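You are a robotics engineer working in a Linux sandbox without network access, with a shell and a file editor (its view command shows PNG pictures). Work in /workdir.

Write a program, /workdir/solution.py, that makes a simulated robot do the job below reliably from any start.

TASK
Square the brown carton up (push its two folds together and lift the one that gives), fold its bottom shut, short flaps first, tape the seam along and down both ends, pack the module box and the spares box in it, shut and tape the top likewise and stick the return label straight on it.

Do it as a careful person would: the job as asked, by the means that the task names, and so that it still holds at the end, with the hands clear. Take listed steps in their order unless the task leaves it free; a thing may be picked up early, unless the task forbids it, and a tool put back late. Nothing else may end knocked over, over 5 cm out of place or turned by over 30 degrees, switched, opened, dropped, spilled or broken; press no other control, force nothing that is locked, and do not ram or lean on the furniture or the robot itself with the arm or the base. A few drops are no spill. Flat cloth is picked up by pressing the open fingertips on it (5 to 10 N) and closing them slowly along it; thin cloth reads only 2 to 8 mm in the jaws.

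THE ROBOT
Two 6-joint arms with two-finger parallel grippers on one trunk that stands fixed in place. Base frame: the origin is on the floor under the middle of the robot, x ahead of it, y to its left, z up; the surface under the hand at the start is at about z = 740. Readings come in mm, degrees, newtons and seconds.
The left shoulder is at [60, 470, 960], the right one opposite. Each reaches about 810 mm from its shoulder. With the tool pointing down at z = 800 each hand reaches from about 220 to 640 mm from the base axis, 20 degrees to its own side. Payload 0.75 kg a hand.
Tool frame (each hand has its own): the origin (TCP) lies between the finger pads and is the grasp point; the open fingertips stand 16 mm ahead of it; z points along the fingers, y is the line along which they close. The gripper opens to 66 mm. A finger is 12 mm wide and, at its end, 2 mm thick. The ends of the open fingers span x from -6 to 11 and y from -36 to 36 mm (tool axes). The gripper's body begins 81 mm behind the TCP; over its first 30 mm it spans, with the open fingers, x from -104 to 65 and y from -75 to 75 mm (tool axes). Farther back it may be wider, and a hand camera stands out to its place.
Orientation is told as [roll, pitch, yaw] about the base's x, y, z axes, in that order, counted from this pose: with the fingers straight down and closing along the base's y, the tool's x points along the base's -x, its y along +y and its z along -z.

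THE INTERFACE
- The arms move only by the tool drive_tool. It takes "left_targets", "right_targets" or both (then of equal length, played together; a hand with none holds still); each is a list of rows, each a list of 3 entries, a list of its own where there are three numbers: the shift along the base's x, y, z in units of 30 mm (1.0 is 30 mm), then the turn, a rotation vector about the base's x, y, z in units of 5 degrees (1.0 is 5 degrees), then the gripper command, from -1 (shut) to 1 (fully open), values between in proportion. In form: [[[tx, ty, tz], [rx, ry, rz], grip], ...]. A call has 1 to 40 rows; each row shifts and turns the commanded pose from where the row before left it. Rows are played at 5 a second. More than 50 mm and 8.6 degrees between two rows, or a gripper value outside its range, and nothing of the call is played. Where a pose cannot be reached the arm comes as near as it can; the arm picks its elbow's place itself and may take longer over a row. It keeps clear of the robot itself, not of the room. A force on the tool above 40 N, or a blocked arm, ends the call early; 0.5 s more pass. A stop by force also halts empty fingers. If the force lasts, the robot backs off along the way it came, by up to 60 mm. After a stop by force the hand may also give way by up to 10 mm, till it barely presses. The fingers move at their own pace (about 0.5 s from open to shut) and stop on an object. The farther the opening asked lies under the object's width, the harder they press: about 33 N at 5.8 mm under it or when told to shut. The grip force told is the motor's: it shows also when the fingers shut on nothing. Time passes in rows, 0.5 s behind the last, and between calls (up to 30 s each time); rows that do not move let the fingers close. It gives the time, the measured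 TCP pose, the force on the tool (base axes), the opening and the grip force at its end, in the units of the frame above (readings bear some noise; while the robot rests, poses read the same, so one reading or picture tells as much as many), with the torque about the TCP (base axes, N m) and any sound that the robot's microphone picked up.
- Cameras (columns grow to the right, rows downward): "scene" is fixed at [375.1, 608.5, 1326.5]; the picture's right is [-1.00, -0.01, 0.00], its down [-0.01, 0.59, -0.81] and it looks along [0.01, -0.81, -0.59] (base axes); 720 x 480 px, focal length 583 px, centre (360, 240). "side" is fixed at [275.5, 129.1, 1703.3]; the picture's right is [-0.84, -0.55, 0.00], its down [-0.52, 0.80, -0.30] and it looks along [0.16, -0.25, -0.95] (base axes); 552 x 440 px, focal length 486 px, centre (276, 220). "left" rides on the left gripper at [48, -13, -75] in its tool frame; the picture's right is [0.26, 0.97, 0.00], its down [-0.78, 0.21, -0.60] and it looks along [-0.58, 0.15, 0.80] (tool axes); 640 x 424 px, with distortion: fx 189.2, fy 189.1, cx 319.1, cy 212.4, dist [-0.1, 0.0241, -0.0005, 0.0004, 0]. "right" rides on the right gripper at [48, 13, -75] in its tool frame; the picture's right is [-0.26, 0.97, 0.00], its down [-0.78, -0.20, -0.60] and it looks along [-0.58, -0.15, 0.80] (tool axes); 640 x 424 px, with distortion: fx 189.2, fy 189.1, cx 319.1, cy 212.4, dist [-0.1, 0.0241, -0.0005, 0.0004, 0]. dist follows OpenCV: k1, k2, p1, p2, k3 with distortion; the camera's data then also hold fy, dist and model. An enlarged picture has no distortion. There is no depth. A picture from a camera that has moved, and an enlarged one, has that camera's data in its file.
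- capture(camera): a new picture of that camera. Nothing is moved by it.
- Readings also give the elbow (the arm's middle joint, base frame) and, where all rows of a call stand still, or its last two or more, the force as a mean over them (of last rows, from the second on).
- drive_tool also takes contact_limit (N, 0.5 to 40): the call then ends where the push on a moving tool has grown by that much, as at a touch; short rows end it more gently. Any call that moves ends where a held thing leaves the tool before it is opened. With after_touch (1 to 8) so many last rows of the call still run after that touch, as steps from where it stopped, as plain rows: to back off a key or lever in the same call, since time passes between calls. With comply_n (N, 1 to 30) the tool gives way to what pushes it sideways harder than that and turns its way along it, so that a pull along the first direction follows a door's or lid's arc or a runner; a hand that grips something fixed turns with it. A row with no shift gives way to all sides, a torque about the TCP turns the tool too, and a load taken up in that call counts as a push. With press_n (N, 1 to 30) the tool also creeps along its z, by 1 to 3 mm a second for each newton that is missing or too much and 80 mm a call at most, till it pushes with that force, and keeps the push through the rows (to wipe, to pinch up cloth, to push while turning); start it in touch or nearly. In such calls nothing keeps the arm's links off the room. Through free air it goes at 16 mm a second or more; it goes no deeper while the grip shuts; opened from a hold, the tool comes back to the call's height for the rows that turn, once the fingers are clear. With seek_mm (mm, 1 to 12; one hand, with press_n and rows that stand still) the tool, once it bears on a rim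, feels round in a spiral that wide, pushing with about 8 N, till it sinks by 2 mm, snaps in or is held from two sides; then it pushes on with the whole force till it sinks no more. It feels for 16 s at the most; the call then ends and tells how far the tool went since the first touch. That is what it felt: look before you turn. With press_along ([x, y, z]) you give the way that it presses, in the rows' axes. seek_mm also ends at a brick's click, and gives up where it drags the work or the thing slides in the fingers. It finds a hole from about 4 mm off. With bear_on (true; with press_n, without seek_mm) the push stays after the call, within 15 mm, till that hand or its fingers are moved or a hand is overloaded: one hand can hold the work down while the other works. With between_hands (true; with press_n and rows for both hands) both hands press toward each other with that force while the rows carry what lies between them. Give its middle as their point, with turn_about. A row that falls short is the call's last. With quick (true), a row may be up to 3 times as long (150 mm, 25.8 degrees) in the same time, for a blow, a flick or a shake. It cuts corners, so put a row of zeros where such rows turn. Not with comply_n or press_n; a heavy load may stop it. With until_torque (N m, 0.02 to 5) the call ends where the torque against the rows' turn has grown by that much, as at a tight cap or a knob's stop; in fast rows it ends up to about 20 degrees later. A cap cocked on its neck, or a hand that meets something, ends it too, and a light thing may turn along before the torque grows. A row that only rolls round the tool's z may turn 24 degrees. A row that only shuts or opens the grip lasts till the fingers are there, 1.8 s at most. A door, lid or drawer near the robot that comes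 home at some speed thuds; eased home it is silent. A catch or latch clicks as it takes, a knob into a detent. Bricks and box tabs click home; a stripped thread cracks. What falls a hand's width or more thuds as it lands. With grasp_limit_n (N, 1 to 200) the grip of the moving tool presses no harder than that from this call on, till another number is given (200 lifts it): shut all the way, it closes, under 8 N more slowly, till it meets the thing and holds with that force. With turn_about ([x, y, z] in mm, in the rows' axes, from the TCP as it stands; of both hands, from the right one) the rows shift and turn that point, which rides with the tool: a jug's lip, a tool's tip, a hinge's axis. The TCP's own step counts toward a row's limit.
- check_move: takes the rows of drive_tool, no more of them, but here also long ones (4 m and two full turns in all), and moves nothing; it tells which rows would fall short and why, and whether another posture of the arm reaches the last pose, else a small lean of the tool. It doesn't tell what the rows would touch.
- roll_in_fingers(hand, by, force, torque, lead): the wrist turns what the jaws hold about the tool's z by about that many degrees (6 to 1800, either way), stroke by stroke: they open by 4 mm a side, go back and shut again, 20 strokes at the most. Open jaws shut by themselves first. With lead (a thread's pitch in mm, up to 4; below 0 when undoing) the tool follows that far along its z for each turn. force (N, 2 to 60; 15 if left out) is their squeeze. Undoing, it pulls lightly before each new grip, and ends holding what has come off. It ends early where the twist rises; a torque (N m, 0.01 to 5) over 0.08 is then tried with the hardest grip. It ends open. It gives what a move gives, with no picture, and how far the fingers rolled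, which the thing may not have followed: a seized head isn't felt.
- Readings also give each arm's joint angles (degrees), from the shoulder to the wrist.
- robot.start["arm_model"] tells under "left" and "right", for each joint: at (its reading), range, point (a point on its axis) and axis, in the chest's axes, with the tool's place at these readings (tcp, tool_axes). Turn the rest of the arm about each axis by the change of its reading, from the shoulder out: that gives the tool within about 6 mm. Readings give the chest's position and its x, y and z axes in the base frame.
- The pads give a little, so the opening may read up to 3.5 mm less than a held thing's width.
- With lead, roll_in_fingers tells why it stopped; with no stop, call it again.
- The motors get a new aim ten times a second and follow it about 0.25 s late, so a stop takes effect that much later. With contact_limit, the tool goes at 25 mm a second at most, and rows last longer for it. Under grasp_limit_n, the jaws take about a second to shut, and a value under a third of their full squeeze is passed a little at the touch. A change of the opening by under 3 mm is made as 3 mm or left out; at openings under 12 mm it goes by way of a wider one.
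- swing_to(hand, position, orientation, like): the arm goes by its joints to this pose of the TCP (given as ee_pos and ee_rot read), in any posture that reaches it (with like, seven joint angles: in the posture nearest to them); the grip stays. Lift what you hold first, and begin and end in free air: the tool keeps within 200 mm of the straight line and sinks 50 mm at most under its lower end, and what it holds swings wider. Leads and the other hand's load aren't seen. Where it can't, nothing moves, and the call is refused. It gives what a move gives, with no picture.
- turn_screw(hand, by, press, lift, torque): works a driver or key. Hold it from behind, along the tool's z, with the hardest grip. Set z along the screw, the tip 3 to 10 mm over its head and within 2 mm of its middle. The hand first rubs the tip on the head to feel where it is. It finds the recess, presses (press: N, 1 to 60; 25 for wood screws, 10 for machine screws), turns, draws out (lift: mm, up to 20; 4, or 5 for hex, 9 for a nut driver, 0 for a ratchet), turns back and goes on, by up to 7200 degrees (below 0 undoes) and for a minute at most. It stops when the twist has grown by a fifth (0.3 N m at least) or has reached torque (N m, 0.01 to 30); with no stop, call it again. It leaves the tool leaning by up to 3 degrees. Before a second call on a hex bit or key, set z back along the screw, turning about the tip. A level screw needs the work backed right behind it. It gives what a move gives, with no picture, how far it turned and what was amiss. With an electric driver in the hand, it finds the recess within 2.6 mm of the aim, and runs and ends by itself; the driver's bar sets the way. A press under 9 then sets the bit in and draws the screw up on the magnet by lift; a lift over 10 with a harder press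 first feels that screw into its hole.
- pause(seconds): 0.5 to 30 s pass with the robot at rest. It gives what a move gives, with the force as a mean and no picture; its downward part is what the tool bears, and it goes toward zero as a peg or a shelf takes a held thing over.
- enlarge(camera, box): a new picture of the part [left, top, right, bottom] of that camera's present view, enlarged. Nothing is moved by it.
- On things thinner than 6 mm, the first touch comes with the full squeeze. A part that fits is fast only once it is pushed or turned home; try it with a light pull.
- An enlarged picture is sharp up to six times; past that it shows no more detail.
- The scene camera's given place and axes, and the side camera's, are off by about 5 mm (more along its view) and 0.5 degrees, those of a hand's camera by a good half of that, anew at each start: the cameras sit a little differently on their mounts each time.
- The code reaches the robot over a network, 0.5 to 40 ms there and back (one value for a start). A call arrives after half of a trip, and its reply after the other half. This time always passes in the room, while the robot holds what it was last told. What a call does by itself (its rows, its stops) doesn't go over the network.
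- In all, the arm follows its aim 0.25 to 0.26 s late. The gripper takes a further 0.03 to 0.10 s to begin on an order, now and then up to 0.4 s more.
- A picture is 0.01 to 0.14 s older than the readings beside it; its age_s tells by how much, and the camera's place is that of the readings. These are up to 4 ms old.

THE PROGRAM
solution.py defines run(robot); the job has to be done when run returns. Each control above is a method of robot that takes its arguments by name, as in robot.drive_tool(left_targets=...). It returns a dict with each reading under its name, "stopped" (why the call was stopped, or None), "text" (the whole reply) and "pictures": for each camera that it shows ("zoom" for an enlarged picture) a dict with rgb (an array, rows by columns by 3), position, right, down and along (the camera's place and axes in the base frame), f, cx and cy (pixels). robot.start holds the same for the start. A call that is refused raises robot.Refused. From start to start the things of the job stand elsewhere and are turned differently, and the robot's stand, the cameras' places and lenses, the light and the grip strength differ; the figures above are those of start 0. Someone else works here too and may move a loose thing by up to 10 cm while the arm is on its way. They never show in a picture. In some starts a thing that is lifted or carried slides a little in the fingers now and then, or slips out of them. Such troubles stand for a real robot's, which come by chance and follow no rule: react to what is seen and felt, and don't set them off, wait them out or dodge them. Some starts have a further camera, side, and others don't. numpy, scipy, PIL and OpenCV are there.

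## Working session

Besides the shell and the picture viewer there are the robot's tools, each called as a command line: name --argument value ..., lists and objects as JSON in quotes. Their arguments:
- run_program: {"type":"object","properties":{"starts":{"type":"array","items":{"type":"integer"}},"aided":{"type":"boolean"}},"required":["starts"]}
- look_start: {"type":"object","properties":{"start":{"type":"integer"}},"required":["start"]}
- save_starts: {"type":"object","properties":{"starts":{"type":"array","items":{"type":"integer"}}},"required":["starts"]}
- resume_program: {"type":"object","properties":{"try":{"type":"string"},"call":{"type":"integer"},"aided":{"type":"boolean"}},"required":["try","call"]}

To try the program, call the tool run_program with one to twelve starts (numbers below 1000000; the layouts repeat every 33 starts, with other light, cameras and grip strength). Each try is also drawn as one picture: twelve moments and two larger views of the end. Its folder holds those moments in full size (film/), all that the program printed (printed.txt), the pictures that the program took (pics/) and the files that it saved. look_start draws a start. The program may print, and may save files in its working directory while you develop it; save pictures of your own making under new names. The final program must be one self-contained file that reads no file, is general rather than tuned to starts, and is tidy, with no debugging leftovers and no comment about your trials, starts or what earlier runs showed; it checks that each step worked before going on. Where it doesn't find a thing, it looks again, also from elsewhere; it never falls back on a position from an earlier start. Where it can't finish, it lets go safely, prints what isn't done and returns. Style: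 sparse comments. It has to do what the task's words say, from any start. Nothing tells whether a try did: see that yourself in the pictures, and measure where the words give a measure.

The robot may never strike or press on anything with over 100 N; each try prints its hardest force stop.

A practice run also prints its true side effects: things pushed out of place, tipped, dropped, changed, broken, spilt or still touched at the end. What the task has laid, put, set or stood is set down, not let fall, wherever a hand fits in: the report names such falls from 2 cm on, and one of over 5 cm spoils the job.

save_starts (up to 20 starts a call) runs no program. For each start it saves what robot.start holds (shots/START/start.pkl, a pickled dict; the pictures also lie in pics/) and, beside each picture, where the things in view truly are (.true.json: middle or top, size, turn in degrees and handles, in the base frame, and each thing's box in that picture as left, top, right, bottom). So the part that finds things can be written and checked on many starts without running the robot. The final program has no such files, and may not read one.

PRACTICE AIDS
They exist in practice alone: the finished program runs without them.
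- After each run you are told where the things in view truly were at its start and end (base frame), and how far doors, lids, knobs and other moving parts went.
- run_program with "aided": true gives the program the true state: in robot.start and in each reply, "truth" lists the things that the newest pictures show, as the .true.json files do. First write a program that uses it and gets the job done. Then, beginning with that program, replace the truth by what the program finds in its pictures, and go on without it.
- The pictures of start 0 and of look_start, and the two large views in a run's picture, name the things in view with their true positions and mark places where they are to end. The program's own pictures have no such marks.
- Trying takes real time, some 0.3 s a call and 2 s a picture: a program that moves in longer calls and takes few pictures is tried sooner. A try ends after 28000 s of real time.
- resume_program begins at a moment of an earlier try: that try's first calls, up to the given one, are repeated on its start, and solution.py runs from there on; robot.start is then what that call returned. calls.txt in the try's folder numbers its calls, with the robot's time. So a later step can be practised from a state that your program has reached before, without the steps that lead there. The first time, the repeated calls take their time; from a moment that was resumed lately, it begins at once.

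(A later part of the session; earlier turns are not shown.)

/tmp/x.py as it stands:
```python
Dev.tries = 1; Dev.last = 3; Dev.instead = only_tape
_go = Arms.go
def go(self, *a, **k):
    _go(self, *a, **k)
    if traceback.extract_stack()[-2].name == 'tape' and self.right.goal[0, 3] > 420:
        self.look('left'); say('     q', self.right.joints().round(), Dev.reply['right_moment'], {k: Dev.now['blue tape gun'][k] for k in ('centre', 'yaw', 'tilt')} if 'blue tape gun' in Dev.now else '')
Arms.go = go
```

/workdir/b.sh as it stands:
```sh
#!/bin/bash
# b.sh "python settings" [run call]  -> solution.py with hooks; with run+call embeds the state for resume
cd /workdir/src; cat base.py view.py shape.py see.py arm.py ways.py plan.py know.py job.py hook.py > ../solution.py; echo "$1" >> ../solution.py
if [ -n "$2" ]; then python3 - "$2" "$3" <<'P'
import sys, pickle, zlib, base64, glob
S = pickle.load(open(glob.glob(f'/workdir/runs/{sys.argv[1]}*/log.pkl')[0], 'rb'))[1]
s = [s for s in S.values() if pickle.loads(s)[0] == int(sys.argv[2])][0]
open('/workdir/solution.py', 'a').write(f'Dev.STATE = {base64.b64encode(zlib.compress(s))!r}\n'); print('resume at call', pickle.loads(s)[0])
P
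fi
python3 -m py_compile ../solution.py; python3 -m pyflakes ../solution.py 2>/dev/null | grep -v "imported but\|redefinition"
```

resume_program --try "runs/122_start50" --call 251 --aided true

```text
start 50: the program crashed; ended at 498 s after 8 calls; force stops 0; side effects: rc carton back bottom is still touched; rc carton front bottom is still touched; rc gun is still touched; picture: runs/124_start50/film.png
truly, at the start (base frame, mm): brown carton middle [433.0, 13.0, 742.0], turned -86.0 degrees; module box middle [448.0, 164.0, 755.0], turned -178.0 degrees; brown carton inside top [391.0, 11.0, 813.0], turned -86.0 degrees; spares box middle [479.0, 275.0, 756.0], turned -153.0 degrees; return label middle [582.0, 251.0, 815.0], turned -87.0 degrees; brown carton back bottom flap middle [359.0, -132.0, 751.0], turned to 0.0 degrees (shut 90.0, open 0.0); brown carton front bottom flap middle [350.0, 8.0, 742.0], turned to 0.0 degrees (shut 90.0, open 0.0); brown carton left bottom flap middle [352.0, 38.0, 748.0], turned to 0.0 degrees (shut 90.0, open 0.0); brown carton back wall middle [443.0, -126.0, 751.0], turned to 178.0 degrees (shut 90.0, open 0.0); brown carton right bottom flap middle [365.0, -161.0, 744.0], turned to -0.0 degrees (shut 90.0, open 0.0); brown carton left wall middle [431.0, 44.0, 748.0], turned to 2.0 degrees (shut 90.0, open 0.0); brown carton right wall middle [445.0, -156.0, 744.0], turned to 2.0 degrees (shut 90.0, open 0.0); brown carton back top flap middle [526.0, -121.0, 751.0], turned to 0.0 degrees (shut 90.0, open 0.0); brown carton front top flap middle [517.0, 19.0, 742.0], turned to 0.0 degrees (shut 90.0, open 0.0); brown carton left top flap middle [511.0, 49.0, 748.0], turned to 0.0 degrees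 (shut 90.0, open 0.0); brown carton right top flap middle [524.0, -151.0, 744.0], turned to -0.0 degrees (shut 90.0, open 0.0)
truly, at the end (base frame, mm): brown carton middle [347.0, -148.0, 858.0], turned -44.0 degrees; module box middle [441.0, 371.0, 755.0], turned -180.0 degrees; brown carton inside top [397.0, -97.0, 900.0], turned -44.0 degrees; spares box middle [479.0, 275.0, 756.0], turned -153.0 degrees; return label middle [582.0, 251.0, 815.0], turned -87.0 degrees; brown carton left bottom flap middle [349.0, -48.0, 903.0], turned to 90.0 degrees (shut 90.0, open 0.0); brown carton back bottom flap middle [419.0, -68.0, 907.0], turned to 90.3 degrees (shut 90.0, open 0.0); blue tape gun middle [596.0, -252.0, 966.0], turned 140.0 degrees; brown carton left wall middle [323.0, -24.0, 858.0], turned to 92.2 degrees (shut 90.0, open 0.0); brown carton front bottom flap middle [372.0, -123.0, 906.0], turned to 90.3 degrees (shut 90.0, open 0.0); brown carton back wall middle [444.0, -42.0, 859.0], turned to 87.8 degrees (shut 90.0, open 0.0); brown carton right bottom flap middle [442.0, -143.0, 903.0], turned to 90.0 degrees (shut 90.0, open 0.0); brown carton left top flap middle [323.0, -24.0, 778.0], turned to -0.0 degrees (shut 90.0, open 0.0); brown carton back top flap middle [446.0, -40.0, 775.0], turned to -4.0 degrees (shut 90.0, open 0.0); brown carton right wall middle [469.0, -166.0, 858.0], turned to 92.2 degrees (shut 90.0, open 0.0); brown carton front top flap middle [353.0, -143.0, 775.0], turned to 11.0 degrees (shut 90.0, open 0.0)
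truly, parts that move: brown carton back bottom flap turns from 90 (shut) to 0 (open) degrees: 0 at the start, 0 to 90.4 on the way, 90.3 at the end; brown carton front bottom flap turns from 90 (shut) to 0 (open) degrees: 0 at the start, -0.7 to 90.4 on the way, 90.3 at the end; brown carton left bottom flap turns from 90 (shut) to 0 (open) degrees: 0 at the start, 0 to 104.6 on the way, 90 at the end; brown carton back wall turns from 90 (shut) to 0 (open) degrees: 178 at the start, 45 to 178 on the way, 87.8 at the end; brown carton right bottom flap turns from 90 (shut) to 0 (open) degrees: -0 at the start, -0 to 108.9 on the way, 90 at the end; brown carton left wall turns from 90 (shut) to 0 (open) degrees: 2 at the start, 2 to 135 on the way, 92.2 at the end; brown carton right wall turns from 90 (shut) to 0 (open) degrees: 2 at the start, 2 to 135 on the way, 92.2 at the end; brown carton back top flap turns from 90 (shut) to 0 (open) degrees: 0 at the start, -4.6 to 2 on the way, -4 at the end
Traceback (most recent call last):
  File "solution.py", line 2131, in run
    step(); break
    ~~~~^^
  File "solution.py", line 2126, in <lambda>
    if i == Dev.first and Dev.instead: step = lambda: Dev.instead(job)
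                                                      ~~~~~~~~~~~^^^^^
  File "solution.py", line 2141, in only_tape
    job.tape(); job.carton = Tube(job.carton.state, job.carton.x, 90, [90] * 4, taped=True); job.find(job.carton)
    ~~~~~~~~^^
  File "solution.py", line 2115, in g
    say('MARK', name); return f(self, *a, **k)
                              ~^^^^^^^^^^^^^^^
  File "solution.py", line 1746, in tape
    self.go(right=T(132, -37, 35))
    ~~~~~~~^^^^^^^^^^^^^^^^^^^^^^^
  File "solution.py", line 2147, in go
    self.look('left'); say('     q', self.right.joints().round(), Dev.reply['right_moment'], {k: Dev.now['blue tape gun'][k] for k in ('centre', 'yaw', 'tilt')} if 'blue tape gun' in Dev.now else '')
                                                                  ~~~~~~~~~^^^^^^^^^^^^^^^^
KeyError: 'right_moment'
```

```bash
cd /workdir; W=170 ./L 124 251 300
```

```text
[251] STEP 3 shutting and taping its bottom
[251] MARK tape
[252] HELD tape gun m0.84 [0.4 -1.1 2.8] [1.3 0.6 0.4] err centre [3 2 -2] handle [5 2 -2]
[253] tape:1741 r [471 -461 902] e[-134 -222 -152] 98d F[-10 -4 -4] w21.8
[254] tape:1741 r [605 -242 1059] e[0 -3 5] F[11 3 -1] w21.8
[257] HELD tape gun m0.91 [0.9 0.7 -1.5] [0.2 -6.2 0.3] err centre [4 3 -1] handle [5 2 -1]
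[258] tape:1746 r [608 -244 999] e[-1 -2 3] 1d F[-21 -2 -7] w21.8
[259] CRASH Traceback (most recent call last):
```

```bash
cd /workdir; sed -i "s/Dev.reply\['right_moment'\]/self.right.reply['right_moment']/" /tmp/x.py; ./b.sh "$(cat /tmp/x.py)" 122_start50 251
```

```text
resume at call 251
```

resume_program --try "runs/122_start50" --call 251 --aided true

```text
start 50: the program ran to its end; ended at 549 s after 42 calls; force stops 0; side effects: rc gun is still touched; picture: runs/125_start50/film.png
truly, at the start (base frame, mm): brown carton middle [433.0, 13.0, 742.0], turned -86.0 degrees; module box middle [448.0, 164.0, 755.0], turned -178.0 degrees; brown carton inside top [391.0, 11.0, 813.0], turned -86.0 degrees; spares box middle [479.0, 275.0, 756.0], turned -153.0 degrees; return label middle [582.0, 251.0, 815.0], turned -87.0 degrees; brown carton back bottom flap middle [359.0, -132.0, 751.0], turned to 0.0 degrees (shut 90.0, open 0.0); brown carton front bottom flap middle [350.0, 8.0, 742.0], turned to 0.0 degrees (shut 90.0, open 0.0); brown carton left bottom flap middle [352.0, 38.0, 748.0], turned to 0.0 degrees (shut 90.0, open 0.0); brown carton back wall middle [443.0, -126.0, 751.0], turned to 178.0 degrees (shut 90.0, open 0.0); brown carton right bottom flap middle [365.0, -161.0, 744.0], turned to -0.0 degrees (shut 90.0, open 0.0); brown carton left wall middle [431.0, 44.0, 748.0], turned to 2.0 degrees (shut 90.0, open 0.0); brown carton right wall middle [445.0, -156.0, 744.0], turned to 2.0 degrees (shut 90.0, open 0.0); brown carton back top flap middle [526.0, -121.0, 751.0], turned to 0.0 degrees (shut 90.0, open 0.0); brown carton front top flap middle [517.0, 19.0, 742.0], turned to 0.0 degrees (shut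 90.0, open 0.0); brown carton left top flap middle [511.0, 49.0, 748.0], turned to 0.0 degrees (shut 90.0, open 0.0); brown carton right top flap middle [524.0, -151.0, 744.0], turned to -0.0 degrees (shut 90.0, open 0.0)
truly, at the end (base frame, mm): brown carton middle [325.0, -127.0, 859.0], turned -41.0 degrees; module box middle [441.0, 371.0, 755.0], turned -180.0 degrees; brown carton inside top [372.0, -73.0, 901.0], turned -41.0 degrees; spares box middle [479.0, 275.0, 756.0], turned -153.0 degrees; return label middle [582.0, 251.0, 815.0], turned -87.0 degrees; blue tape gun middle [315.0, -208.0, 1020.0], turned -141.0 degrees; brown carton left bottom flap middle [321.0, -26.0, 903.0], turned to 90.0 degrees (shut 90.0, open 0.0); brown carton back bottom flap middle [392.0, -42.0, 907.0], turned to 90.3 degrees (shut 90.0, open 0.0); brown carton left wall middle [293.0, -4.0, 859.0], turned to 92.2 degrees (shut 90.0, open 0.0); brown carton front bottom flap middle [349.0, -100.0, 907.0], turned to 90.3 degrees (shut 90.0, open 0.0); brown carton back wall middle [415.0, -15.0, 859.0], turned to 87.8 degrees (shut 90.0, open 0.0); brown carton right bottom flap middle [419.0, -115.0, 903.0], turned to 90.0 degrees (shut 90.0, open 0.0); brown carton right wall middle [447.0, -137.0, 859.0], turned to 92.2 degrees (shut 90.0, open 0.0); brown carton left top flap middle [293.0, -4.0, 779.0], turned to -0.0 degrees (shut 90.0, open 0.0); brown carton back top flap middle [415.0, -14.0, 775.0], turned to -0.5 degrees (shut 90.0, open 0.0); brown carton front top flap middle [326.0, -126.0, 775.0], turned to 1.4 degrees (shut 90.0, open 0.0)
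truly, parts that move: brown carton back bottom flap turns from 90 (shut) to 0 (open) degrees: 0 at the start, 0 to 90.3 on the way, 90.3 at the end; brown carton front bottom flap turns from 90 (shut) to 0 (open) degrees: 0 at the start, 0 to 90.3 on the way, 90.3 at the end; brown carton left bottom flap turns from 90 (shut) to 0 (open) degrees: 0 at the start, 0 to 90 on the way, 90 at the end; brown carton back wall turns from 90 (shut) to 0 (open) degrees: 178 at the start, 87.8 to 178 on the way, 87.8 at the end; brown carton right bottom flap turns from 90 (shut) to 0 (open) degrees: -0 at the start, -0 to 90 on the way, 90 at the end; brown carton left wall turns from 90 (shut) to 0 (open) degrees: 2 at the start, 2 to 92.2 on the way, 92.2 at the end; brown carton right wall turns from 90 (shut) to 0 (open) degrees: 2 at the start, 2 to 92.2 on the way, 92.2 at the end; brown carton back top flap turns from 90 (shut) to 0 (open) degrees: 0 at the start, -4.1 to 4.5 on the way, -0.5 at the end
```

```bash
cd /workdir; W=170 ./L 125 251 300
```

```text
[251] STEP 3 shutting and taping its bottom
[251] MARK tape
[252] HELD tape gun m0.82 [0.6 -1.3 2 ] [1.1 0.9 0.4] err centre [3 2 -1] handle [4 2 -1]
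[253] tape:1741 r [471 -460 903] e[-134 -221 -151] 98d F[-10 -4 -4] w21.8
[254] tape:1741 r [605 -242 1057] e[0 -3 3] F[17 3 -1] w21.8
[257] HELD tape gun m0.92 [0.3 0.7 -1.9] [0.1 0.8 0.4] err centre [4 2 0] handle [4 3 1]
[258] tape:1746 r [610 -243 1001] e[-1 -2 6] F[-1 1 -1] w21.8
[259]  q [7 37 61 52 74 -48] [0.24, 0.28, 0.22] {'centre': [597.0, -252.0, 967.0], 'yaw': 142.0, 'tilt': 90}
[260] tape:1747 r [610 -242 996] e[0 -1 0] F[2 -1 0] w21.8
[261] tape:1748 r [599 -234 986] e[2 -3 -9] 1d F[24 2 -5] w21.8
[262]  q [8 36 66 53 72 -50] [0.25, 0.06, 0.24] {'centre': [586.0, -242.0, 952.0], 'yaw': 143.0, 'tilt': 89}
[263] tape:1750 l [366 -46 913] e[8 7 0] 1d F[0 -2 21] o | r [595 -231 987] e[-2 -1 -8] 1d F[7 -3 -8] w22.0 heard: rip
[264]  q [8 35 66 54 72 -51] [0.67, 0.75, 0.18] {'centre': [583.0, -241.0, 953.0], 'yaw': 143.0, 'tilt': 90}
[265] tape:1751 r [592 -225 1018] e[-5 5 -10] 3d F[7 -2 -12] w22.8 heard: rip
[266]  q [9 35 61 53 76 -47] [0.28, 0.82, 0.23] {'centre': [582.0, -235.0, 983.0], 'yaw': 145.0, 'tilt': 90}
[267] tape:1752 l [366 -45 913] e[8 7 0] 1d F[1 4 17] o | r [589 -222 1056] e[1 1 -9] 1d F[12 1 -6] w22.0 heard: rip
[268]  q [11 30 60 48 74 -42] [0.05, 0.16, 0.21] {'centre': [579.0, -233.0, 1020.0], 'yaw': 143.0, 'tilt': 89}
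[269] tape:1754 r [553 -192 1071] e[3 0 -2] 1d F[18 4 2] w21.8
[270]  q [17 20 72 40 63 -43] [0.12, 0.34, 0.21] {'centre': [546.0, -206.0, 1035.0], 'yaw': 143.0, 'tilt': 89}
[271] tape:1755 r [553 -197 1068] e[3 -5 -5] 1d F[14 3 8] w22.0 heard: rip
[272]  q [17 19 73 40 63 -43] [0.32, 0.54, 0.09] {'centre': [546.0, -210.0, 1032.0], 'yaw': 140.0, 'tilt': 90}
[273] tape:1756 r [475 -128 1079] e[-3 4 -7] 2d F[12 6 6] w22.0 heard: rip, rip
[274]  q [32 8 84 26 51 -33] [0.3, 0.54, 0.13] {'centre': [471.0, -145.0, 1045.0], 'yaw': 143.0, 'tilt': 90}
[275] tape:1757 l [357 -51 939] e[-1 1 -4] F[0 0 -6] o
[276]  q [32 8 84 27 51 -32] [0.22, 0.58, 0.07] {'centre': [470.0, -143.0, 1045.0], 'yaw': 141.0, 'tilt': 90}
[277] tape:1758 l [383 -1 943] e[3 1 0] 1d F[-9 8 -1] w33.0
[278]  q [32 8 85 27 51 -32] [0.22, 0.52, 0.04] {'centre': [470.0, -144.0, 1045.0], 'yaw': 141.0, 'tilt': 90}
[279] tape:1759 l [384 -3 915] e[3 -1 3] 1d F[2 -2 6] w33.0
[280]  q [32 8 85 27 51 -32] [0.25, 0.51, 0.07] {'centre': [470.0, -144.0, 1045.0], 'yaw': 142.0, 'tilt': 90}
[281] tape:1760 l [383 -3 914] e[3 -1 3] 1d F[2 -4 23] w33.0
[282]  q [32 8 85 26 51 -32] [0.24, 0.5, 0.05] {'centre': [470.0, -144.0, 1045.0], 'yaw': 142.0, 'tilt': 90}
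[283] tape:1761 r [257 49 1061] e[-6 7 -7] 3d F[1 -14 -1] w22.2 heard: rip, rip, rip, rip
[284] tape:1762 l [376 -3 914] e[-4 -1 3] 1d F[6 -5 23] w33.0 | r [214 85 1013] e[2 1 -2] 1d F[0 1 0] w21.8
[285] tape:1764 r [220 80 1011] e[1 2 -3] 2d F[-6 19 -5] w22.0 heard: rip
[286] tape:1765 r [222 76 985] e[3 -2 1] 2d F[-5 7 1] w22.5 heard: rip
[287] tape:1766 r [198 95 982] e[-1 1 -2] 1d F[3 -17 -5] w22.5
[288] tape:1769 r [440 -98 1149] e[5 1 -4] F[-10 -8 -11] w22.0 heard: snap
[289]  q [43 5 76 5 55 -17] [0.16, 0.22, 0.04] {'centre': [443.0, -117.0, 1116.0], 'yaw': 107.0, 'tilt': 92}
[290] only_t:2141 l [324 26 1011] e[-11 8 -35] 6d F[1 -1 -7] w33.0 | r [318 -182 1049] e[1 1 3] F[6 7 -2] w22.0
[293] SEE carton inverted [371 -69 -40 90 90 90 90 90] m0.74 s159 err [1 1 1 -2 0 0 0 0] z859 up-1.000
```

```bash
cd /workdir; ./b.sh "Dev.tries = 6"
```

```text
(no output)
```

run_program --starts '[23,26,29,30,31,32]' --aided true

```text
start 23: the program ran to its end; ended at 1131 s after 627 calls; force stops 0; side effects: none; picture: runs/126_start23/film.png
truly, at the start (base frame, mm): brown carton middle [368.0, -159.0, 742.0], turned -66.0 degrees; module box middle [355.0, 99.0, 755.0], turned 65.0 degrees; brown carton inside top [330.0, -176.0, 813.0], turned -66.0 degrees; spares box middle [473.0, 168.0, 756.0], turned 117.0 degrees; return label middle [550.0, 26.0, 815.0], turned -123.0 degrees; brown carton left wall middle [356.0, -131.0, 748.0], turned to 2.0 degrees (shut 90.0, open 0.0); brown carton back wall middle [426.0, -286.0, 751.0], turned to 178.0 degrees (shut 90.0, open 0.0); brown carton left top flap middle [428.0, -98.0, 748.0], turned to 0.0 degrees (shut 90.0, open 0.0); brown carton front top flap middle [444.0, -124.0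, 742.0], turned to 0.0 degrees (shut 90.0, open 0.0); brown carton back top flap middle [502.0, -251.0, 751.0], turned to 0.0 degrees (shut 90.0, open 0.0); brown carton left bottom flap middle [283.0, -165.0, 748.0], turned to 0.0 degrees (shut 90.0, open 0.0); brown carton front bottom flap middle [292.0, -194.0, 742.0], turned to 0.0 degrees (shut 90.0, open 0.0); brown carton back bottom flap middle [350.0, -321.0, 751.0], turned to 0.0 degrees (shut 90.0, open 0.0); brown carton right wall middle [439.0, -314.0, 744.0], turned to 2.0 degrees (shut 90.0, open 0.0); brown carton right top flap middle [511.0, -281.0, 744.0], turned to -0.0 degrees (shut 90.0, open 0.0); brown carton right bottom flap middle [366.0, -347.0, 744.0], turned to -0.0 degrees (shut 90.0, open 0.0)
truly, at the end (base frame, mm): brown carton middle [465.0, -117.0, 790.0], turned -48.0 degrees; module box middle [411.0, -162.0, 762.0], turned 132.0 degrees; brown carton inside top [411.0, -165.0, 748.0], turned -48.0 degrees; spares box middle [411.0, -163.0, 793.0], turned 132.0 degrees; return label middle [384.0, -186.0, 840.0], turned -138.0 degrees; brown carton left top flap middle [366.0, -115.0, 834.0], turned to 89.9 degrees (shut 90.0, open 0.0); brown carton back top flap middle [384.0, -188.0, 838.0], turned to 90.2 degrees (shut 90.0, open 0.0); brown carton front top flap middle [438.0, -140.0, 838.0], turned to 90.2 degrees (shut 90.0, open 0.0); brown carton left wall middle [343.0, -89.0, 790.0], turned to 90.3 degrees (shut 90.0, open 0.0); brown carton back wall middle [357.0, -212.0, 790.0], turned to 89.7 degrees (shut 90.0, open 0.0); brown carton right top flap middle [455.0, -213.0, 834.0], turned to 89.9 degrees (shut 90.0, open 0.0); brown carton left bottom flap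 middle [366.0, -115.0, 745.0], turned to 89.7 degrees (shut 90.0, open 0.0); brown carton right wall middle [479.0, -240.0, 790.0], turned to 90.3 degrees (shut 90.0, open 0.0); brown carton back bottom flap middle [384.0, -188.0, 742.0], turned to 90.0 degrees (shut 90.0, open 0.0); brown carton front bottom flap middle [438.0, -140.0, 742.0], turned to 90.0 degrees (shut 90.0, open 0.0); label feeder middle [578.0, 8.0, 777.0], turned -123.0 degrees
truly, parts that move: brown carton left wall turns from 90 (shut) to 0 (open) degrees: 2 at the start, 2 to 135 on the way, 90.3 at the end; brown carton back wall turns from 90 (shut) to 0 (open) degrees: 178 at the start, 45 to 178 on the way, 89.7 at the end; brown carton left top flap turns from 90 (shut) to 0 (open) degrees: 0 at the start, 0 to 100 on the way, 89.9 at the end; brown carton front top flap turns from 90 (shut) to 0 (open) degrees: 0 at the start, -55.7 to 90.4 on the way, 90.2 at the end; brown carton back top flap turns from 90 (shut) to 0 (open) degrees: 0 at the start, -59 to 90.4 on the way, 90.2 at the end; brown carton left bottom flap turns from 90 (shut) to 0 (open) degrees: 0 at the start, 0 to 107.5 on the way, 89.7 at the end; brown carton front bottom flap turns from 90 (shut) to 0 (open) degrees: 0 at the start, 0 to 90.4 on the way, 90 at the end; brown carton back bottom flap turns from 90 (shut) to 0 (open) degrees: 0 at the start, 0 to 90.4 on the way, 90 at the end

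start 26: the program ran to its end; ended at 1259 s after 695 calls; force stops 0; side effects: none; picture: runs/126_start26/film.png
truly, at the start (base frame, mm): brown carton middle [537.0, -128.0, 742.0], turned -123.0 degrees; module box middle [358.0, 41.0, 755.0], turned -117.0 degrees; brown carton inside top [502.0, -105.0, 813.0], turned -123.0 degrees; spares box middle [475.0, 100.0, 756.0], turned -109.0 degrees; return label middle [589.0, 100.0, 815.0], turned -88.0 degrees; brown carton back bottom flap middle [390.0, -200.0, 751.0], turned to 0.0 degrees (shut 90.0, open 0.0); brown carton right bottom flap middle [377.0, -227.0, 744.0], turned to -0.0 degrees (shut 90.0, open 0.0); brown carton back wall middle [461.0, -245.0, 751.0], turned to 178.0 degrees (shut 90.0, open 0.0); brown carton right wall middle [444.0, -271.0, 744.0], turned to 2.0 degrees (shut 90.0, open 0.0); brown carton front bottom flap middle [467.0, -82.0, 742.0], turned to 0.0 degrees (shut 90.0, open 0.0); brown carton back top flap middle [531.0, -291.0, 751.0], turned to 0.0 degrees (shut 90.0, open 0.0); brown carton right top flap middle [511.0, -314.0, 744.0], turned to -0.0 degrees (shut 90.0, open 0.0); brown carton left bottom flap middle [486.0, -59.0, 748.0], turned to 0.0 degrees (shut 90.0, open 0.0); brown carton left wall middle [553.0, -103.0, 748.0], turned to 2.0 degrees (shut 90.0, open 0.0); power socket middle [425.0, 310.0, 749.0], turned 3.0 degrees; brown carton front top flap middle [607.0, -174.0, 742.0], turned to 0.0 degrees (shut 90.0, open 0.0)
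truly, at the end (base frame, mm): brown carton middle [486.0, -125.0, 790.0], turned -47.0 degrees; module box middle [432.0, -175.0, 762.0], turned -48.0 degrees; spares box middle [432.0, -174.0, 793.0], turned -48.0 degrees; return label middle [406.0, -194.0, 840.0], turned -139.0 degrees; brown carton left top flap middle [386.0, -124.0, 834.0], turned to 89.9 degrees (shut 90.0, open 0.0); brown carton back top flap middle [404.0, -196.0, 838.0], turned to 90.3 degrees (shut 90.0, open 0.0); brown carton front top flap middle [460.0, -149.0, 838.0], turned to 90.2 degrees (shut 90.0, open 0.0); brown carton left wall middle [363.0, -98.0, 790.0], turned to 91.4 degrees (shut 90.0, open 0.0); brown carton back wall middle [378.0, -220.0, 790.0], turned to 88.6 degrees (shut 90.0, open 0.0); brown carton right top flap middle [477.0, -220.0, 834.0], turned to 89.9 degrees (shut 90.0, open 0.0); brown carton left bottom flap middle [386.0, -124.0, 745.0], turned to 89.7 degrees (shut 90.0, open 0.0); brown carton right wall middle [501.0, -247.0, 790.0], turned to 91.4 degrees (shut 90.0, open 0.0); brown carton back bottom flap middle [404.0, -196.0, 742.0], turned to 90.0 degrees (shut 90.0, open 0.0); brown carton front bottom flap middle [460.0, -149.0, 742.0], turned to 90.0 degrees (shut 90.0, open 0.0); brown carton right bottom flap middle [477.0, -220.0, 745.0], turned to 89.7 degrees (shut 90.0, open 0.0); label feeder middle [622.0, 101.0, 777.0], turned -88.0 degrees
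truly, parts that move: brown carton back bottom flap turns from 90 (shut) to 0 (open) degrees: 0 at the start, 0 to 90.4 on the way, 90 at the end; brown carton right bottom flap turns from 90 (shut) to 0 (open) degrees: -0 at the start, -0 to 108.6 on the way, 89.7 at the end; brown carton back wall turns from 90 (shut) to 0 (open) degrees: 178 at the start, 45 to 178 on the way, 88.6 at the end; brown carton right wall turns from 90 (shut) to 0 (open) degrees: 2 at the start, 2 to 135 on the way, 91.4 at the end; brown carton front bottom flap turns from 90 (shut) to 0 (open) degrees: 0 at the start, -0.1 to 90.4 on the way, 90 at the end; brown carton back top flap turns from 90 (shut) to 0 (open) degrees: 0 at the start, -59.1 to 90.4 on the way, 90.3 at the end; brown carton right top flap turns from 90 (shut) to 0 (open) degrees: -0 at the start, -0 to 105.6 on the way, 89.9 at the end; brown carton left bottom flap turns from 90 (shut) to 0 (open) degrees: 0 at the start, 0 to 109 on the way, 89.7 at the end

start 29: the program ran to its end; ended at 1131 s after 625 calls; force stops 0; side effects: none; picture: runs/126_start29/film.png
truly, at the start (base frame, mm): brown carton middle [380.0, -180.0, 742.0], turned -90.0 degrees; module box middle [320.0, -5.0, 755.0], turned 0.0 degrees; brown carton inside top [338.0, -180.0, 813.0], turned -90.0 degrees; spares box middle [328.0, 150.0, 756.0], turned 167.0 degrees; return label middle [483.0, 50.0, 815.0], turned -90.0 degrees; label feeder middle [516.0, 50.0, 777.0], turned -90.0 degrees; brown carton back wall middle [380.0, -320.0, 751.0], turned to 178.0 degrees (shut 90.0, open 0.0); brown carton right wall middle [380.0, -350.0, 744.0], turned to 2.0 degrees (shut 90.0, open 0.0); brown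 carton back top flap middle [464.0, -320.0, 751.0], turned to 0.0 degrees (shut 90.0, open 0.0); brown carton back bottom flap middle [296.0, -320.0, 751.0], turned to 0.0 degrees (shut 90.0, open 0.0); brown carton left wall middle [380.0, -150.0, 748.0], turned to 2.0 degrees (shut 90.0, open 0.0); brown carton right top flap middle [460.0, -350.0, 744.0], turned to -0.0 degrees (shut 90.0, open 0.0); brown carton left bottom flap middle [300.0, -150.0, 748.0], turned to 0.0 degrees (shut 90.0, open 0.0); brown carton right bottom flap middle [300.0, -350.0, 744.0], turned to -0.0 degrees (shut 90.0, open 0.0); brown carton left top flap middle [460.0, -150.0, 748.0], turned to 0.0 degrees (shut 90.0, open 0.0); brown carton front bottom flap middle [296.0, -180.0, 742.0], turned to 0.0 degrees (shut 90.0, open 0.0)
truly, at the end (base frame, mm): brown carton middle [417.0, -111.0, 790.0], turned -49.0 degrees; module box middle [359.0, -153.0, 762.0], turned -50.0 degrees; brown carton inside top [363.0, -158.0, 748.0], turned -49.0 degrees; spares box middle [357.0, -154.0, 793.0], turned 131.0 degrees; return label middle [336.0, -176.0, 840.0], turned -139.0 degrees; brown carton left top flap middle [318.0, -107.0, 834.0], turned to 89.9 degrees (shut 90.0, open 0.0); brown carton back top flap middle [333.0, -179.0, 838.0], turned to 90.2 degrees (shut 90.0, open 0.0); brown carton front top flap middle [390.0, -134.0, 838.0], turned to 90.2 degrees (shut 90.0, open 0.0); brown carton left wall middle [295.0, -80.0, 790.0], turned to 91.5 degrees (shut 90.0, open 0.0); brown carton right top flap middle [406.0, -205.0, 834.0], turned to 89.9 degrees (shut 90.0, open 0.0); brown carton back wall middle [307.0, -202.0, 790.0], turned to 88.5 degrees (shut 90.0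, open 0.0); brown carton left bottom flap middle [318.0, -107.0, 745.0], turned to 89.7 degrees (shut 90.0, open 0.0); brown carton right wall middle [429.0, -233.0, 790.0], turned to 91.5 degrees (shut 90.0, open 0.0); brown carton back bottom flap middle [333.0, -179.0, 742.0], turned to 90.0 degrees (shut 90.0, open 0.0); brown carton front bottom flap middle [390.0, -134.0, 742.0], turned to 90.0 degrees (shut 90.0, open 0.0); brown carton right bottom flap middle [406.0, -205.0, 745.0], turned to 89.7 degrees (shut 90.0, open 0.0)
truly, parts that move: brown carton back wall turns from 90 (shut) to 0 (open) degrees: 178 at the start, 45 to 178 on the way, 88.5 at the end; brown carton right wall turns from 90 (shut) to 0 (open) degrees: 2 at the start, 2 to 135 on the way, 91.5 at the end; brown carton back top flap turns from 90 (shut) to 0 (open) degrees: 0 at the start, -58.9 to 90.4 on the way, 90.2 at the end; brown carton back bottom flap turns from 90 (shut) to 0 (open) degrees: 0 at the start, 0 to 90.4 on the way, 90 at the end; brown carton left wall turns from 90 (shut) to 0 (open) degrees: 2 at the start, 2 to 135 on the way, 91.5 at the end; brown carton right top flap turns from 90 (shut) to 0 (open) degrees: -0 at the start, -0.1 to 105 on the way, 89.9 at the end; brown carton left bottom flap turns from 90 (shut) to 0 (open) degrees: 0 at the start, -0.5 to 109.2 on the way, 89.7 at the end; brown carton right bottom flap turns from 90 (shut) to 0 (open) degrees: -0 at the start, -0 to 105.6 on the way, 89.7 at the end

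start 30: the program ran to its end; ended at 1340 s after 756 calls; force stops 0; side effects: none; picture: runs/126_start30/film.png
truly, at the start (base frame, mm): brown carton middle [378.0, -121.0, 742.0], turned -83.0 degrees; module box middle [338.0, 84.0, 755.0], turned 156.0 degrees; brown carton inside top [336.0, -126.0, 813.0], turned -83.0 degrees; spares box middle [326.0, 211.0, 756.0], turned -77.0 degrees; return label middle [562.0, 155.0, 815.0], turned -88.0 degrees; brown carton left bottom flap middle [295.0, -101.0, 748.0], turned to 0.0 degrees (shut 90.0, open 0.0); brown carton front bottom flap middle [294.0, -132.0, 742.0], turned to 0.0 degrees (shut 90.0, open 0.0); brown carton left wall middle [374.0, -91.0, 748.0], turned to 2.0 degrees (shut 90.0, open 0.0); brown carton back bottom flap middle [312.0, -270.0, 751.0], turned to 0.0 degrees (shut 90.0, open 0.0); brown carton back wall middle [395.0, -260.0, 751.0], turned to 178.0 degrees (shut 90.0, open 0.0); brown carton left top flap middle [453.0, -81.0, 748.0], turned to 0.0 degrees (shut 90.0, open 0.0); brown carton front top flap middle [461.0, -111.0, 742.0], turned to 0.0 degrees (shut 90.0, open 0.0); brown carton back top flap middle [478.0, -250.0, 751.0], turned to 0.0 degrees (shut 90.0, open 0.0); label feeder middle [595.0, 156.0, 777.0], turned -88.0 degrees; power socket middle [375.0, 410.0, 749.0], turned 3.0 degrees; guide pin middle [440.0, 410.0, 753.0], turned -87.0 degrees
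truly, at the end (base frame, mm): brown carton middle [460.0, -122.0, 790.0], turned -47.0 degrees; module box middle [403.0, -171.0, 762.0], turned 131.0 degrees; brown carton inside top [407.0, -171.0, 748.0], turned -47.0 degrees; spares box middle [402.0, -164.0, 793.0], turned -47.0 degrees; return label middle [381.0, -184.0, 840.0], turned -137.0 degrees; brown carton left top flap middle [360.0, -122.0, 834.0], turned to 89.9 degrees (shut 90.0, open 0.0); brown carton back top flap middle [378.0, -192.0, 838.0], turned to 90.2 degrees (shut 90.0, open 0.0); brown carton front top flap middle [434.0, -146.0, 838.0], turned to 90.2 degrees (shut 90.0, open 0.0); brown carton left wall middle [336.0, -95.0, 790.0], turned to 91.7 degrees (shut 90.0, open 0.0); brown carton back wall middle [352.0, -217.0, 790.0], turned to 88.3 degrees (shut 90.0, open 0.0); brown carton right top flap middle [452.0, -217.0, 834.0], turned to 89.9 degrees (shut 90.0, open 0.0); brown carton left bottom flap middle [360.0, -122.0, 745.0], turned to 89.7 degrees (shut 90.0, open 0.0); brown carton right wall middle [475.0, -244.0, 790.0], turned to 91.7 degrees (shut 90.0, open 0.0); brown carton back bottom flap middle [378.0, -192.0, 742.0], turned to 90.0 degrees (shut 90.0, open 0.0); brown carton front bottom flap middle [434.0, -146.0, 742.0], turned to 90.0 degrees (shut 90.0, open 0.0); blue tape gun middle [492.0, -424.0, 769.0], turned 24.0 degrees
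truly, parts that move: brown carton left bottom flap turns from 90 (shut) to 0 (open) degrees: 0 at the start, 0 to 109.5 on the way, 89.7 at the end; brown carton front bottom flap turns from 90 (shut) to 0 (open) degrees: 0 at the start, -0.1 to 90.4 on the way, 90 at the end; brown carton left wall turns from 90 (shut) to 0 (open) degrees: 2 at the start, 2 to 135 on the way, 91.7 at the end; brown carton back bottom flap turns from 90 (shut) to 0 (open) degrees: 0 at the start, 0 to 90.4 on the way, 90 at the end; brown carton back wall turns from 90 (shut) to 0 (open) degrees: 178 at the start, 45 to 178 on the way, 88.3 at the end; brown carton left top flap turns from 90 (shut) to 0 (open) degrees: 0 at the start, -0.1 to 102.9 on the way, 89.9 at the end; brown carton front top flap turns from 90 (shut) to 0 (open) degrees: 0 at the start, -57.3 to 90.4 on the way, 90.2 at the end; brown carton back top flap turns from 90 (shut) to 0 (open) degrees: 0 at the start, -59.1 to 90.4 on the way, 90.2 at the end
[115] 1 the walls do not stand square
[186] 1 the walls do not stand square

start 31: the program ran to its end; ended at 1185 s after 645 calls; force stops 0; side effects: none; picture: runs/126_start31/film.png
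truly, at the start (base frame, mm): brown carton middle [486.0, -153.0, 742.0], turned -113.0 degrees; module box middle [463.0, 73.0, 755.0], turned 143.0 degrees; brown carton inside top [447.0, -137.0, 813.0], turned -113.0 degrees; spares box middle [481.0, 255.0, 756.0], turned 93.0 degrees; return label middle [610.0, 60.0, 815.0], turned -78.0 degrees; brown carton back bottom flap middle [354.0, -249.0, 751.0], turned to 0.0 degrees (shut 90.0, open 0.0); brown carton front bottom flap middle [409.0, -120.0, 742.0], turned to 0.0 degrees (shut 90.0, open 0.0); brown carton left bottom flap middle [424.0, -94.0, 748.0], turned to 0.0 degrees (shut 90.0, open 0.0); brown carton right bottom flap middle [346.0, -278.0, 744.0], turned to -0.0 degrees (shut 90.0, open 0.0); brown carton back wall middle [431.0, -282.0, 751.0], turned to 178.0 degrees (shut 90.0, open 0.0); brown carton left wall middle [497.0, -125.0, 748.0], turned to 2.0 degrees (shut 90.0, open 0.0); brown carton right wall middle [419.0, -310.0, 744.0], turned to 2.0 degrees (shut 90.0, open 0.0); brown carton back top flap middle [508.0, -315.0, 751.0], turned to 0.0 degrees (shut 90.0, open 0.0); brown carton left top flap middle [571.0, -157.0, 748.0], turned to 0.0 degrees (shut 90.0, open 0.0); brown carton front top flap middle [563.0, -186.0, 742.0], turned to 0.0 degrees (shut 90.0, open 0.0); brown carton right top flap middle [493.0, -341.0, 744.0], turned to -0.0 degrees (shut 90.0, open 0.0)
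truly, at the end (base frame, mm): brown carton middle [480.0, -123.0, 790.0], turned -48.0 degrees; module box middle [422.0, -173.0, 762.0], turned 132.0 degrees; brown carton inside top [427.0, -172.0, 748.0], turned -48.0 degrees; spares box middle [426.0, -173.0, 793.0], turned 132.0 degrees; return label middle [400.0, -190.0, 840.0], turned -138.0 degrees; brown carton left top flap middle [380.0, -122.0, 834.0], turned to 89.9 degrees (shut 90.0, open 0.0); brown carton back top flap middle [397.0, -193.0, 838.0], turned to 90.3 degrees (shut 90.0, open 0.0); brown carton front top flap middle [453.0, -147.0, 838.0], turned to 90.2 degrees (shut 90.0, open 0.0); brown carton left wall middle [356.0, -95.0, 790.0], turned to 91.5 degrees (shut 90.0, open 0.0); brown carton back wall middle [371.0, -217.0, 790.0], turned to 88.5 degrees (shut 90.0, open 0.0); brown carton right top flap middle [471.0, -218.0, 834.0], turned to 89.9 degrees (shut 90.0, open 0.0); brown carton left bottom flap middle [380.0, -122.0, 745.0], turned to 89.7 degrees (shut 90.0, open 0.0); brown carton right wall middle [494.0, -246.0, 790.0], turned to 91.5 degrees (shut 90.0, open 0.0); brown carton back bottom flap middle [397.0, -193.0, 742.0], turned to 90.0 degrees (shut 90.0, open 0.0); brown carton front bottom flap middle [453.0, -147.0, 742.0], turned to 90.0 degrees (shut 90.0, open 0.0); label feeder middle [643.0, 67.0, 777.0], turned -77.0 degrees
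truly, parts that move: brown carton back bottom flap turns from 90 (shut) to 0 (open) degrees: 0 at the start, -0.3 to 90.4 on the way, 90 at the end; brown carton front bottom flap turns from 90 (shut) to 0 (open) degrees: 0 at the start, -1.1 to 90.4 on the way, 90 at the end; brown carton left bottom flap turns from 90 (shut) to 0 (open) degrees: 0 at the start, 0 to 107.9 on the way, 89.7 at the end; brown carton right bottom flap turns from 90 (shut) to 0 (open) degrees: -0 at the start, -0 to 109.5 on the way, 89.7 at the end; brown carton back wall turns from 90 (shut) to 0 (open) degrees: 178 at the start, 45 to 178 on the way, 88.5 at the end; brown carton left wall turns from 90 (shut) to 0 (open) degrees: 2 at the start, 2 to 135 on the way, 91.5 at the end; brown carton right wall turns from 90 (shut) to 0 (open) degrees: 2 at the start, 2 to 135 on the way, 91.5 at the end; brown carton back top flap turns from 90 (shut) to 0 (open) degrees: 0 at the start, -58.3 to 90.4 on the way, 90.3 at the end
[67] 1 an arm fell short of its goal

start 32: the program ran to its end; ended at 1199 s after 674 calls; force stops 0; side effects: none; picture: runs/126_start32/film.png
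truly, at the start (base frame, mm): brown carton middle [508.0, -159.0, 742.0], turned -87.0 degrees; module box middle [328.0, -115.0, 755.0], turned 99.0 degrees; brown carton inside top [466.0, -161.0, 813.0], turned -87.0 degrees; spares box middle [350.0, 109.0, 756.0], turned 145.0 degrees; return label middle [525.0, 88.0, 815.0], turned -96.0 degrees; brown carton back bottom flap middle [431.0, -303.0, 751.0], turned to 0.0 degrees (shut 90.0, open 0.0); brown carton right bottom flap middle [436.0, -333.0, 744.0], turned to -0.0 degrees (shut 90.0, open 0.0); brown carton front bottom flap middle [424.0, -163.0, 742.0], turned to 0.0 degrees (shut 90.0, open 0.0); brown carton back wall middle [515.0, -299.0, 751.0], turned to 178.0 degrees (shut 90.0, open 0.0); brown carton left bottom flap middle [426.0, -133.0, 748.0], turned to 0.0 degrees (shut 90.0, open 0.0); brown carton left wall middle [506.0, -129.0, 748.0], turned to 2.0 degrees (shut 90.0, open 0.0); label feeder middle [558.0, 85.0, 777.0], turned -96.0 degrees; brown carton back top flap middle [598.0, -295.0, 751.0], turned to 0.0 degrees (shut 90.0, open 0.0); brown carton right top flap middle [596.0, -325.0, 744.0], turned to -0.0 degrees (shut 90.0, open 0.0); blue tape gun middle [469.0, -479.0, 769.0], turned 15.0 degrees; brown carton front top flap middle [591.0, -155.0, 742.0], turned to 0.0 degrees (shut 90.0, open 0.0)
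truly, at the end (base frame, mm): brown carton middle [467.0, -123.0, 790.0], turned -47.0 degrees; module box middle [412.0, -172.0, 762.0], turned 133.0 degrees; brown carton inside top [415.0, -172.0, 748.0], turned -47.0 degrees; spares box middle [413.0, -171.0, 793.0], turned 133.0 degrees; return label middle [389.0, -191.0, 840.0], turned -138.0 degrees; brown carton left top flap middle [368.0, -124.0, 834.0], turned to 89.9 degrees (shut 90.0, open 0.0); brown carton back top flap middle [387.0, -195.0, 838.0], turned to 90.3 degrees (shut 90.0, open 0.0); brown carton front top flap middle [441.0, -148.0, 838.0], turned to 90.2 degrees (shut 90.0, open 0.0); brown carton left wall middle [344.0, -97.0, 790.0], turned to 91.1 degrees (shut 90.0, open 0.0); brown carton back wall middle [361.0, -220.0, 790.0], turned to 88.9 degrees (shut 90.0, open 0.0); brown carton right top flap middle [460.0, -219.0, 834.0], turned to 89.9 degrees (shut 90.0, open 0.0); brown carton left bottom flap middle [368.0, -124.0, 745.0], turned to 89.7 degrees (shut 90.0, open 0.0); brown carton right wall middle [484.0, -245.0, 790.0], turned to 91.1 degrees (shut 90.0, open 0.0); brown carton back bottom flap middle [387.0, -195.0, 742.0], turned to 90.0 degrees (shut 90.0, open 0.0); brown carton front bottom flap middle [441.0, -148.0, 742.0], turned to 90.0 degrees (shut 90.0, open 0.0); label feeder middle [558.0, 85.0, 777.0], turned -95.0 degrees
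truly, parts that move: brown carton back bottom flap turns from 90 (shut) to 0 (open) degrees: 0 at the start, 0 to 90.4 on the way, 90 at the end; brown carton right bottom flap turns from 90 (shut) to 0 (open) degrees: -0 at the start, -0 to 107.2 on the way, 89.7 at the end; brown carton front bottom flap turns from 90 (shut) to 0 (open) degrees: 0 at the start, 0 to 90.4 on the way, 90 at the end; brown carton back wall turns from 90 (shut) to 0 (open) degrees: 178 at the start, 45 to 178 on the way, 88.9 at the end; brown carton left bottom flap turns from 90 (shut) to 0 (open) degrees: 0 at the start, 0 to 108 on the way, 89.7 at the end; brown carton left wall turns from 90 (shut) to 0 (open) degrees: 2 at the start, 2 to 135 on the way, 91.1 at the end; brown carton back top flap turns from 90 (shut) to 0 (open) degrees: 0 at the start, -59.4 to 90.4 on the way, 90.3 at the end; brown carton right top flap turns from 90 (shut) to 0 (open) degrees: -0 at the start, -1.3 to 105.5 on the way, 89.9 at the end
[97] 1 an arm fell short of its goal
```

```bash
cd /workdir; ./S 6
```

```text
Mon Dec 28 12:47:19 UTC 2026
== 126_start30 0@0 1@26 2@240 3@263 4@380 5@407 6@439 7@499 8@560 9@681 10@705 11@756 
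[115] TROUBLE the walls do not stand square square_up:1550
[186] TROUBLE the walls do not stand square square_up:1550
[715] HELD label m0.33 [0 0 0] [0 0 0] err [-2 -4 -0] yaw -0 tilt 32 vs 34
[756] SEE label [377 -183 -137] m0.95 s95 err [-4 1 0] z840 t0
== 126_start26 0@0 1@26 2@169 3@194 4@311 5@338 6@370 7@431 8@497 9@619 10@644 11@695 
[654] HELD label m0.50 [0 0 0] [0 0 0] err [-0 2 1] yaw -0 tilt 32 vs 31
[695] SEE label [405 -192 -138] m0.96 s114 err [-1 2 1] z840 t0
== 126_start31 0@0 1@26 2@117 3@139 4@254 5@281 6@313 7@380 8@442 9@563 10@594 11@645 
[67] TROUBLE an arm fell short of its goal square_up:1539 make_room:1530 drag:1515 go:801 check:824
[604] HELD label m0.58 [-1.2 -1.1 -0.3] [-1.4 -0.8 -0.6] err [1 4 -2] yaw 2 tilt 33 vs 32
[645] SEE label [399 -188 -138] m0.91 s90 err [-1 2 0] z840 t0
== 126_start32 0@0 1@26 2@168 3@190 4@303 5@328 6@360 7@420 8@480 9@602 10@625 11@674 
[97] TROUBLE an arm fell short of its goal square_up:1539 make_room:1530 drag:1515 go:801 check:824
[635] HELD label m0.47 [0 0 0] [0 0 0] err [-3 2 -0] yaw 0 tilt 32 vs 30
[674] SEE label [384 -191 -138] m0.95 s99 err [-5 0 0] z840 t0
== 126_start23 0@0 1@26 2@113 3@135 4@251 5@277 6@309 7@374 8@433 9@552 10@578 11@627 
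[588] HELD label m0.58 [2.5 -0.5 -1.5] [1 -0.2 0.2] err [0 0 -0] yaw -0 tilt 33 vs 32
[627] SEE label [382 -189 -138] m0.96 s107 err [-2 -3 -0] z840 t0
== 126_start29 0@0 1@26 2@114 3@136 4@249 5@275 6@307 7@366 8@432 9@552 10@577 11@625 
[587] HELD label m0.43 [0 0 0] [0 0 0] err [-2 -3 1] yaw -1 tilt 32 vs 33
[625] SEE label [335 -178 -139] m0.92 s84 err [-1 -2 0] z840 t0
```

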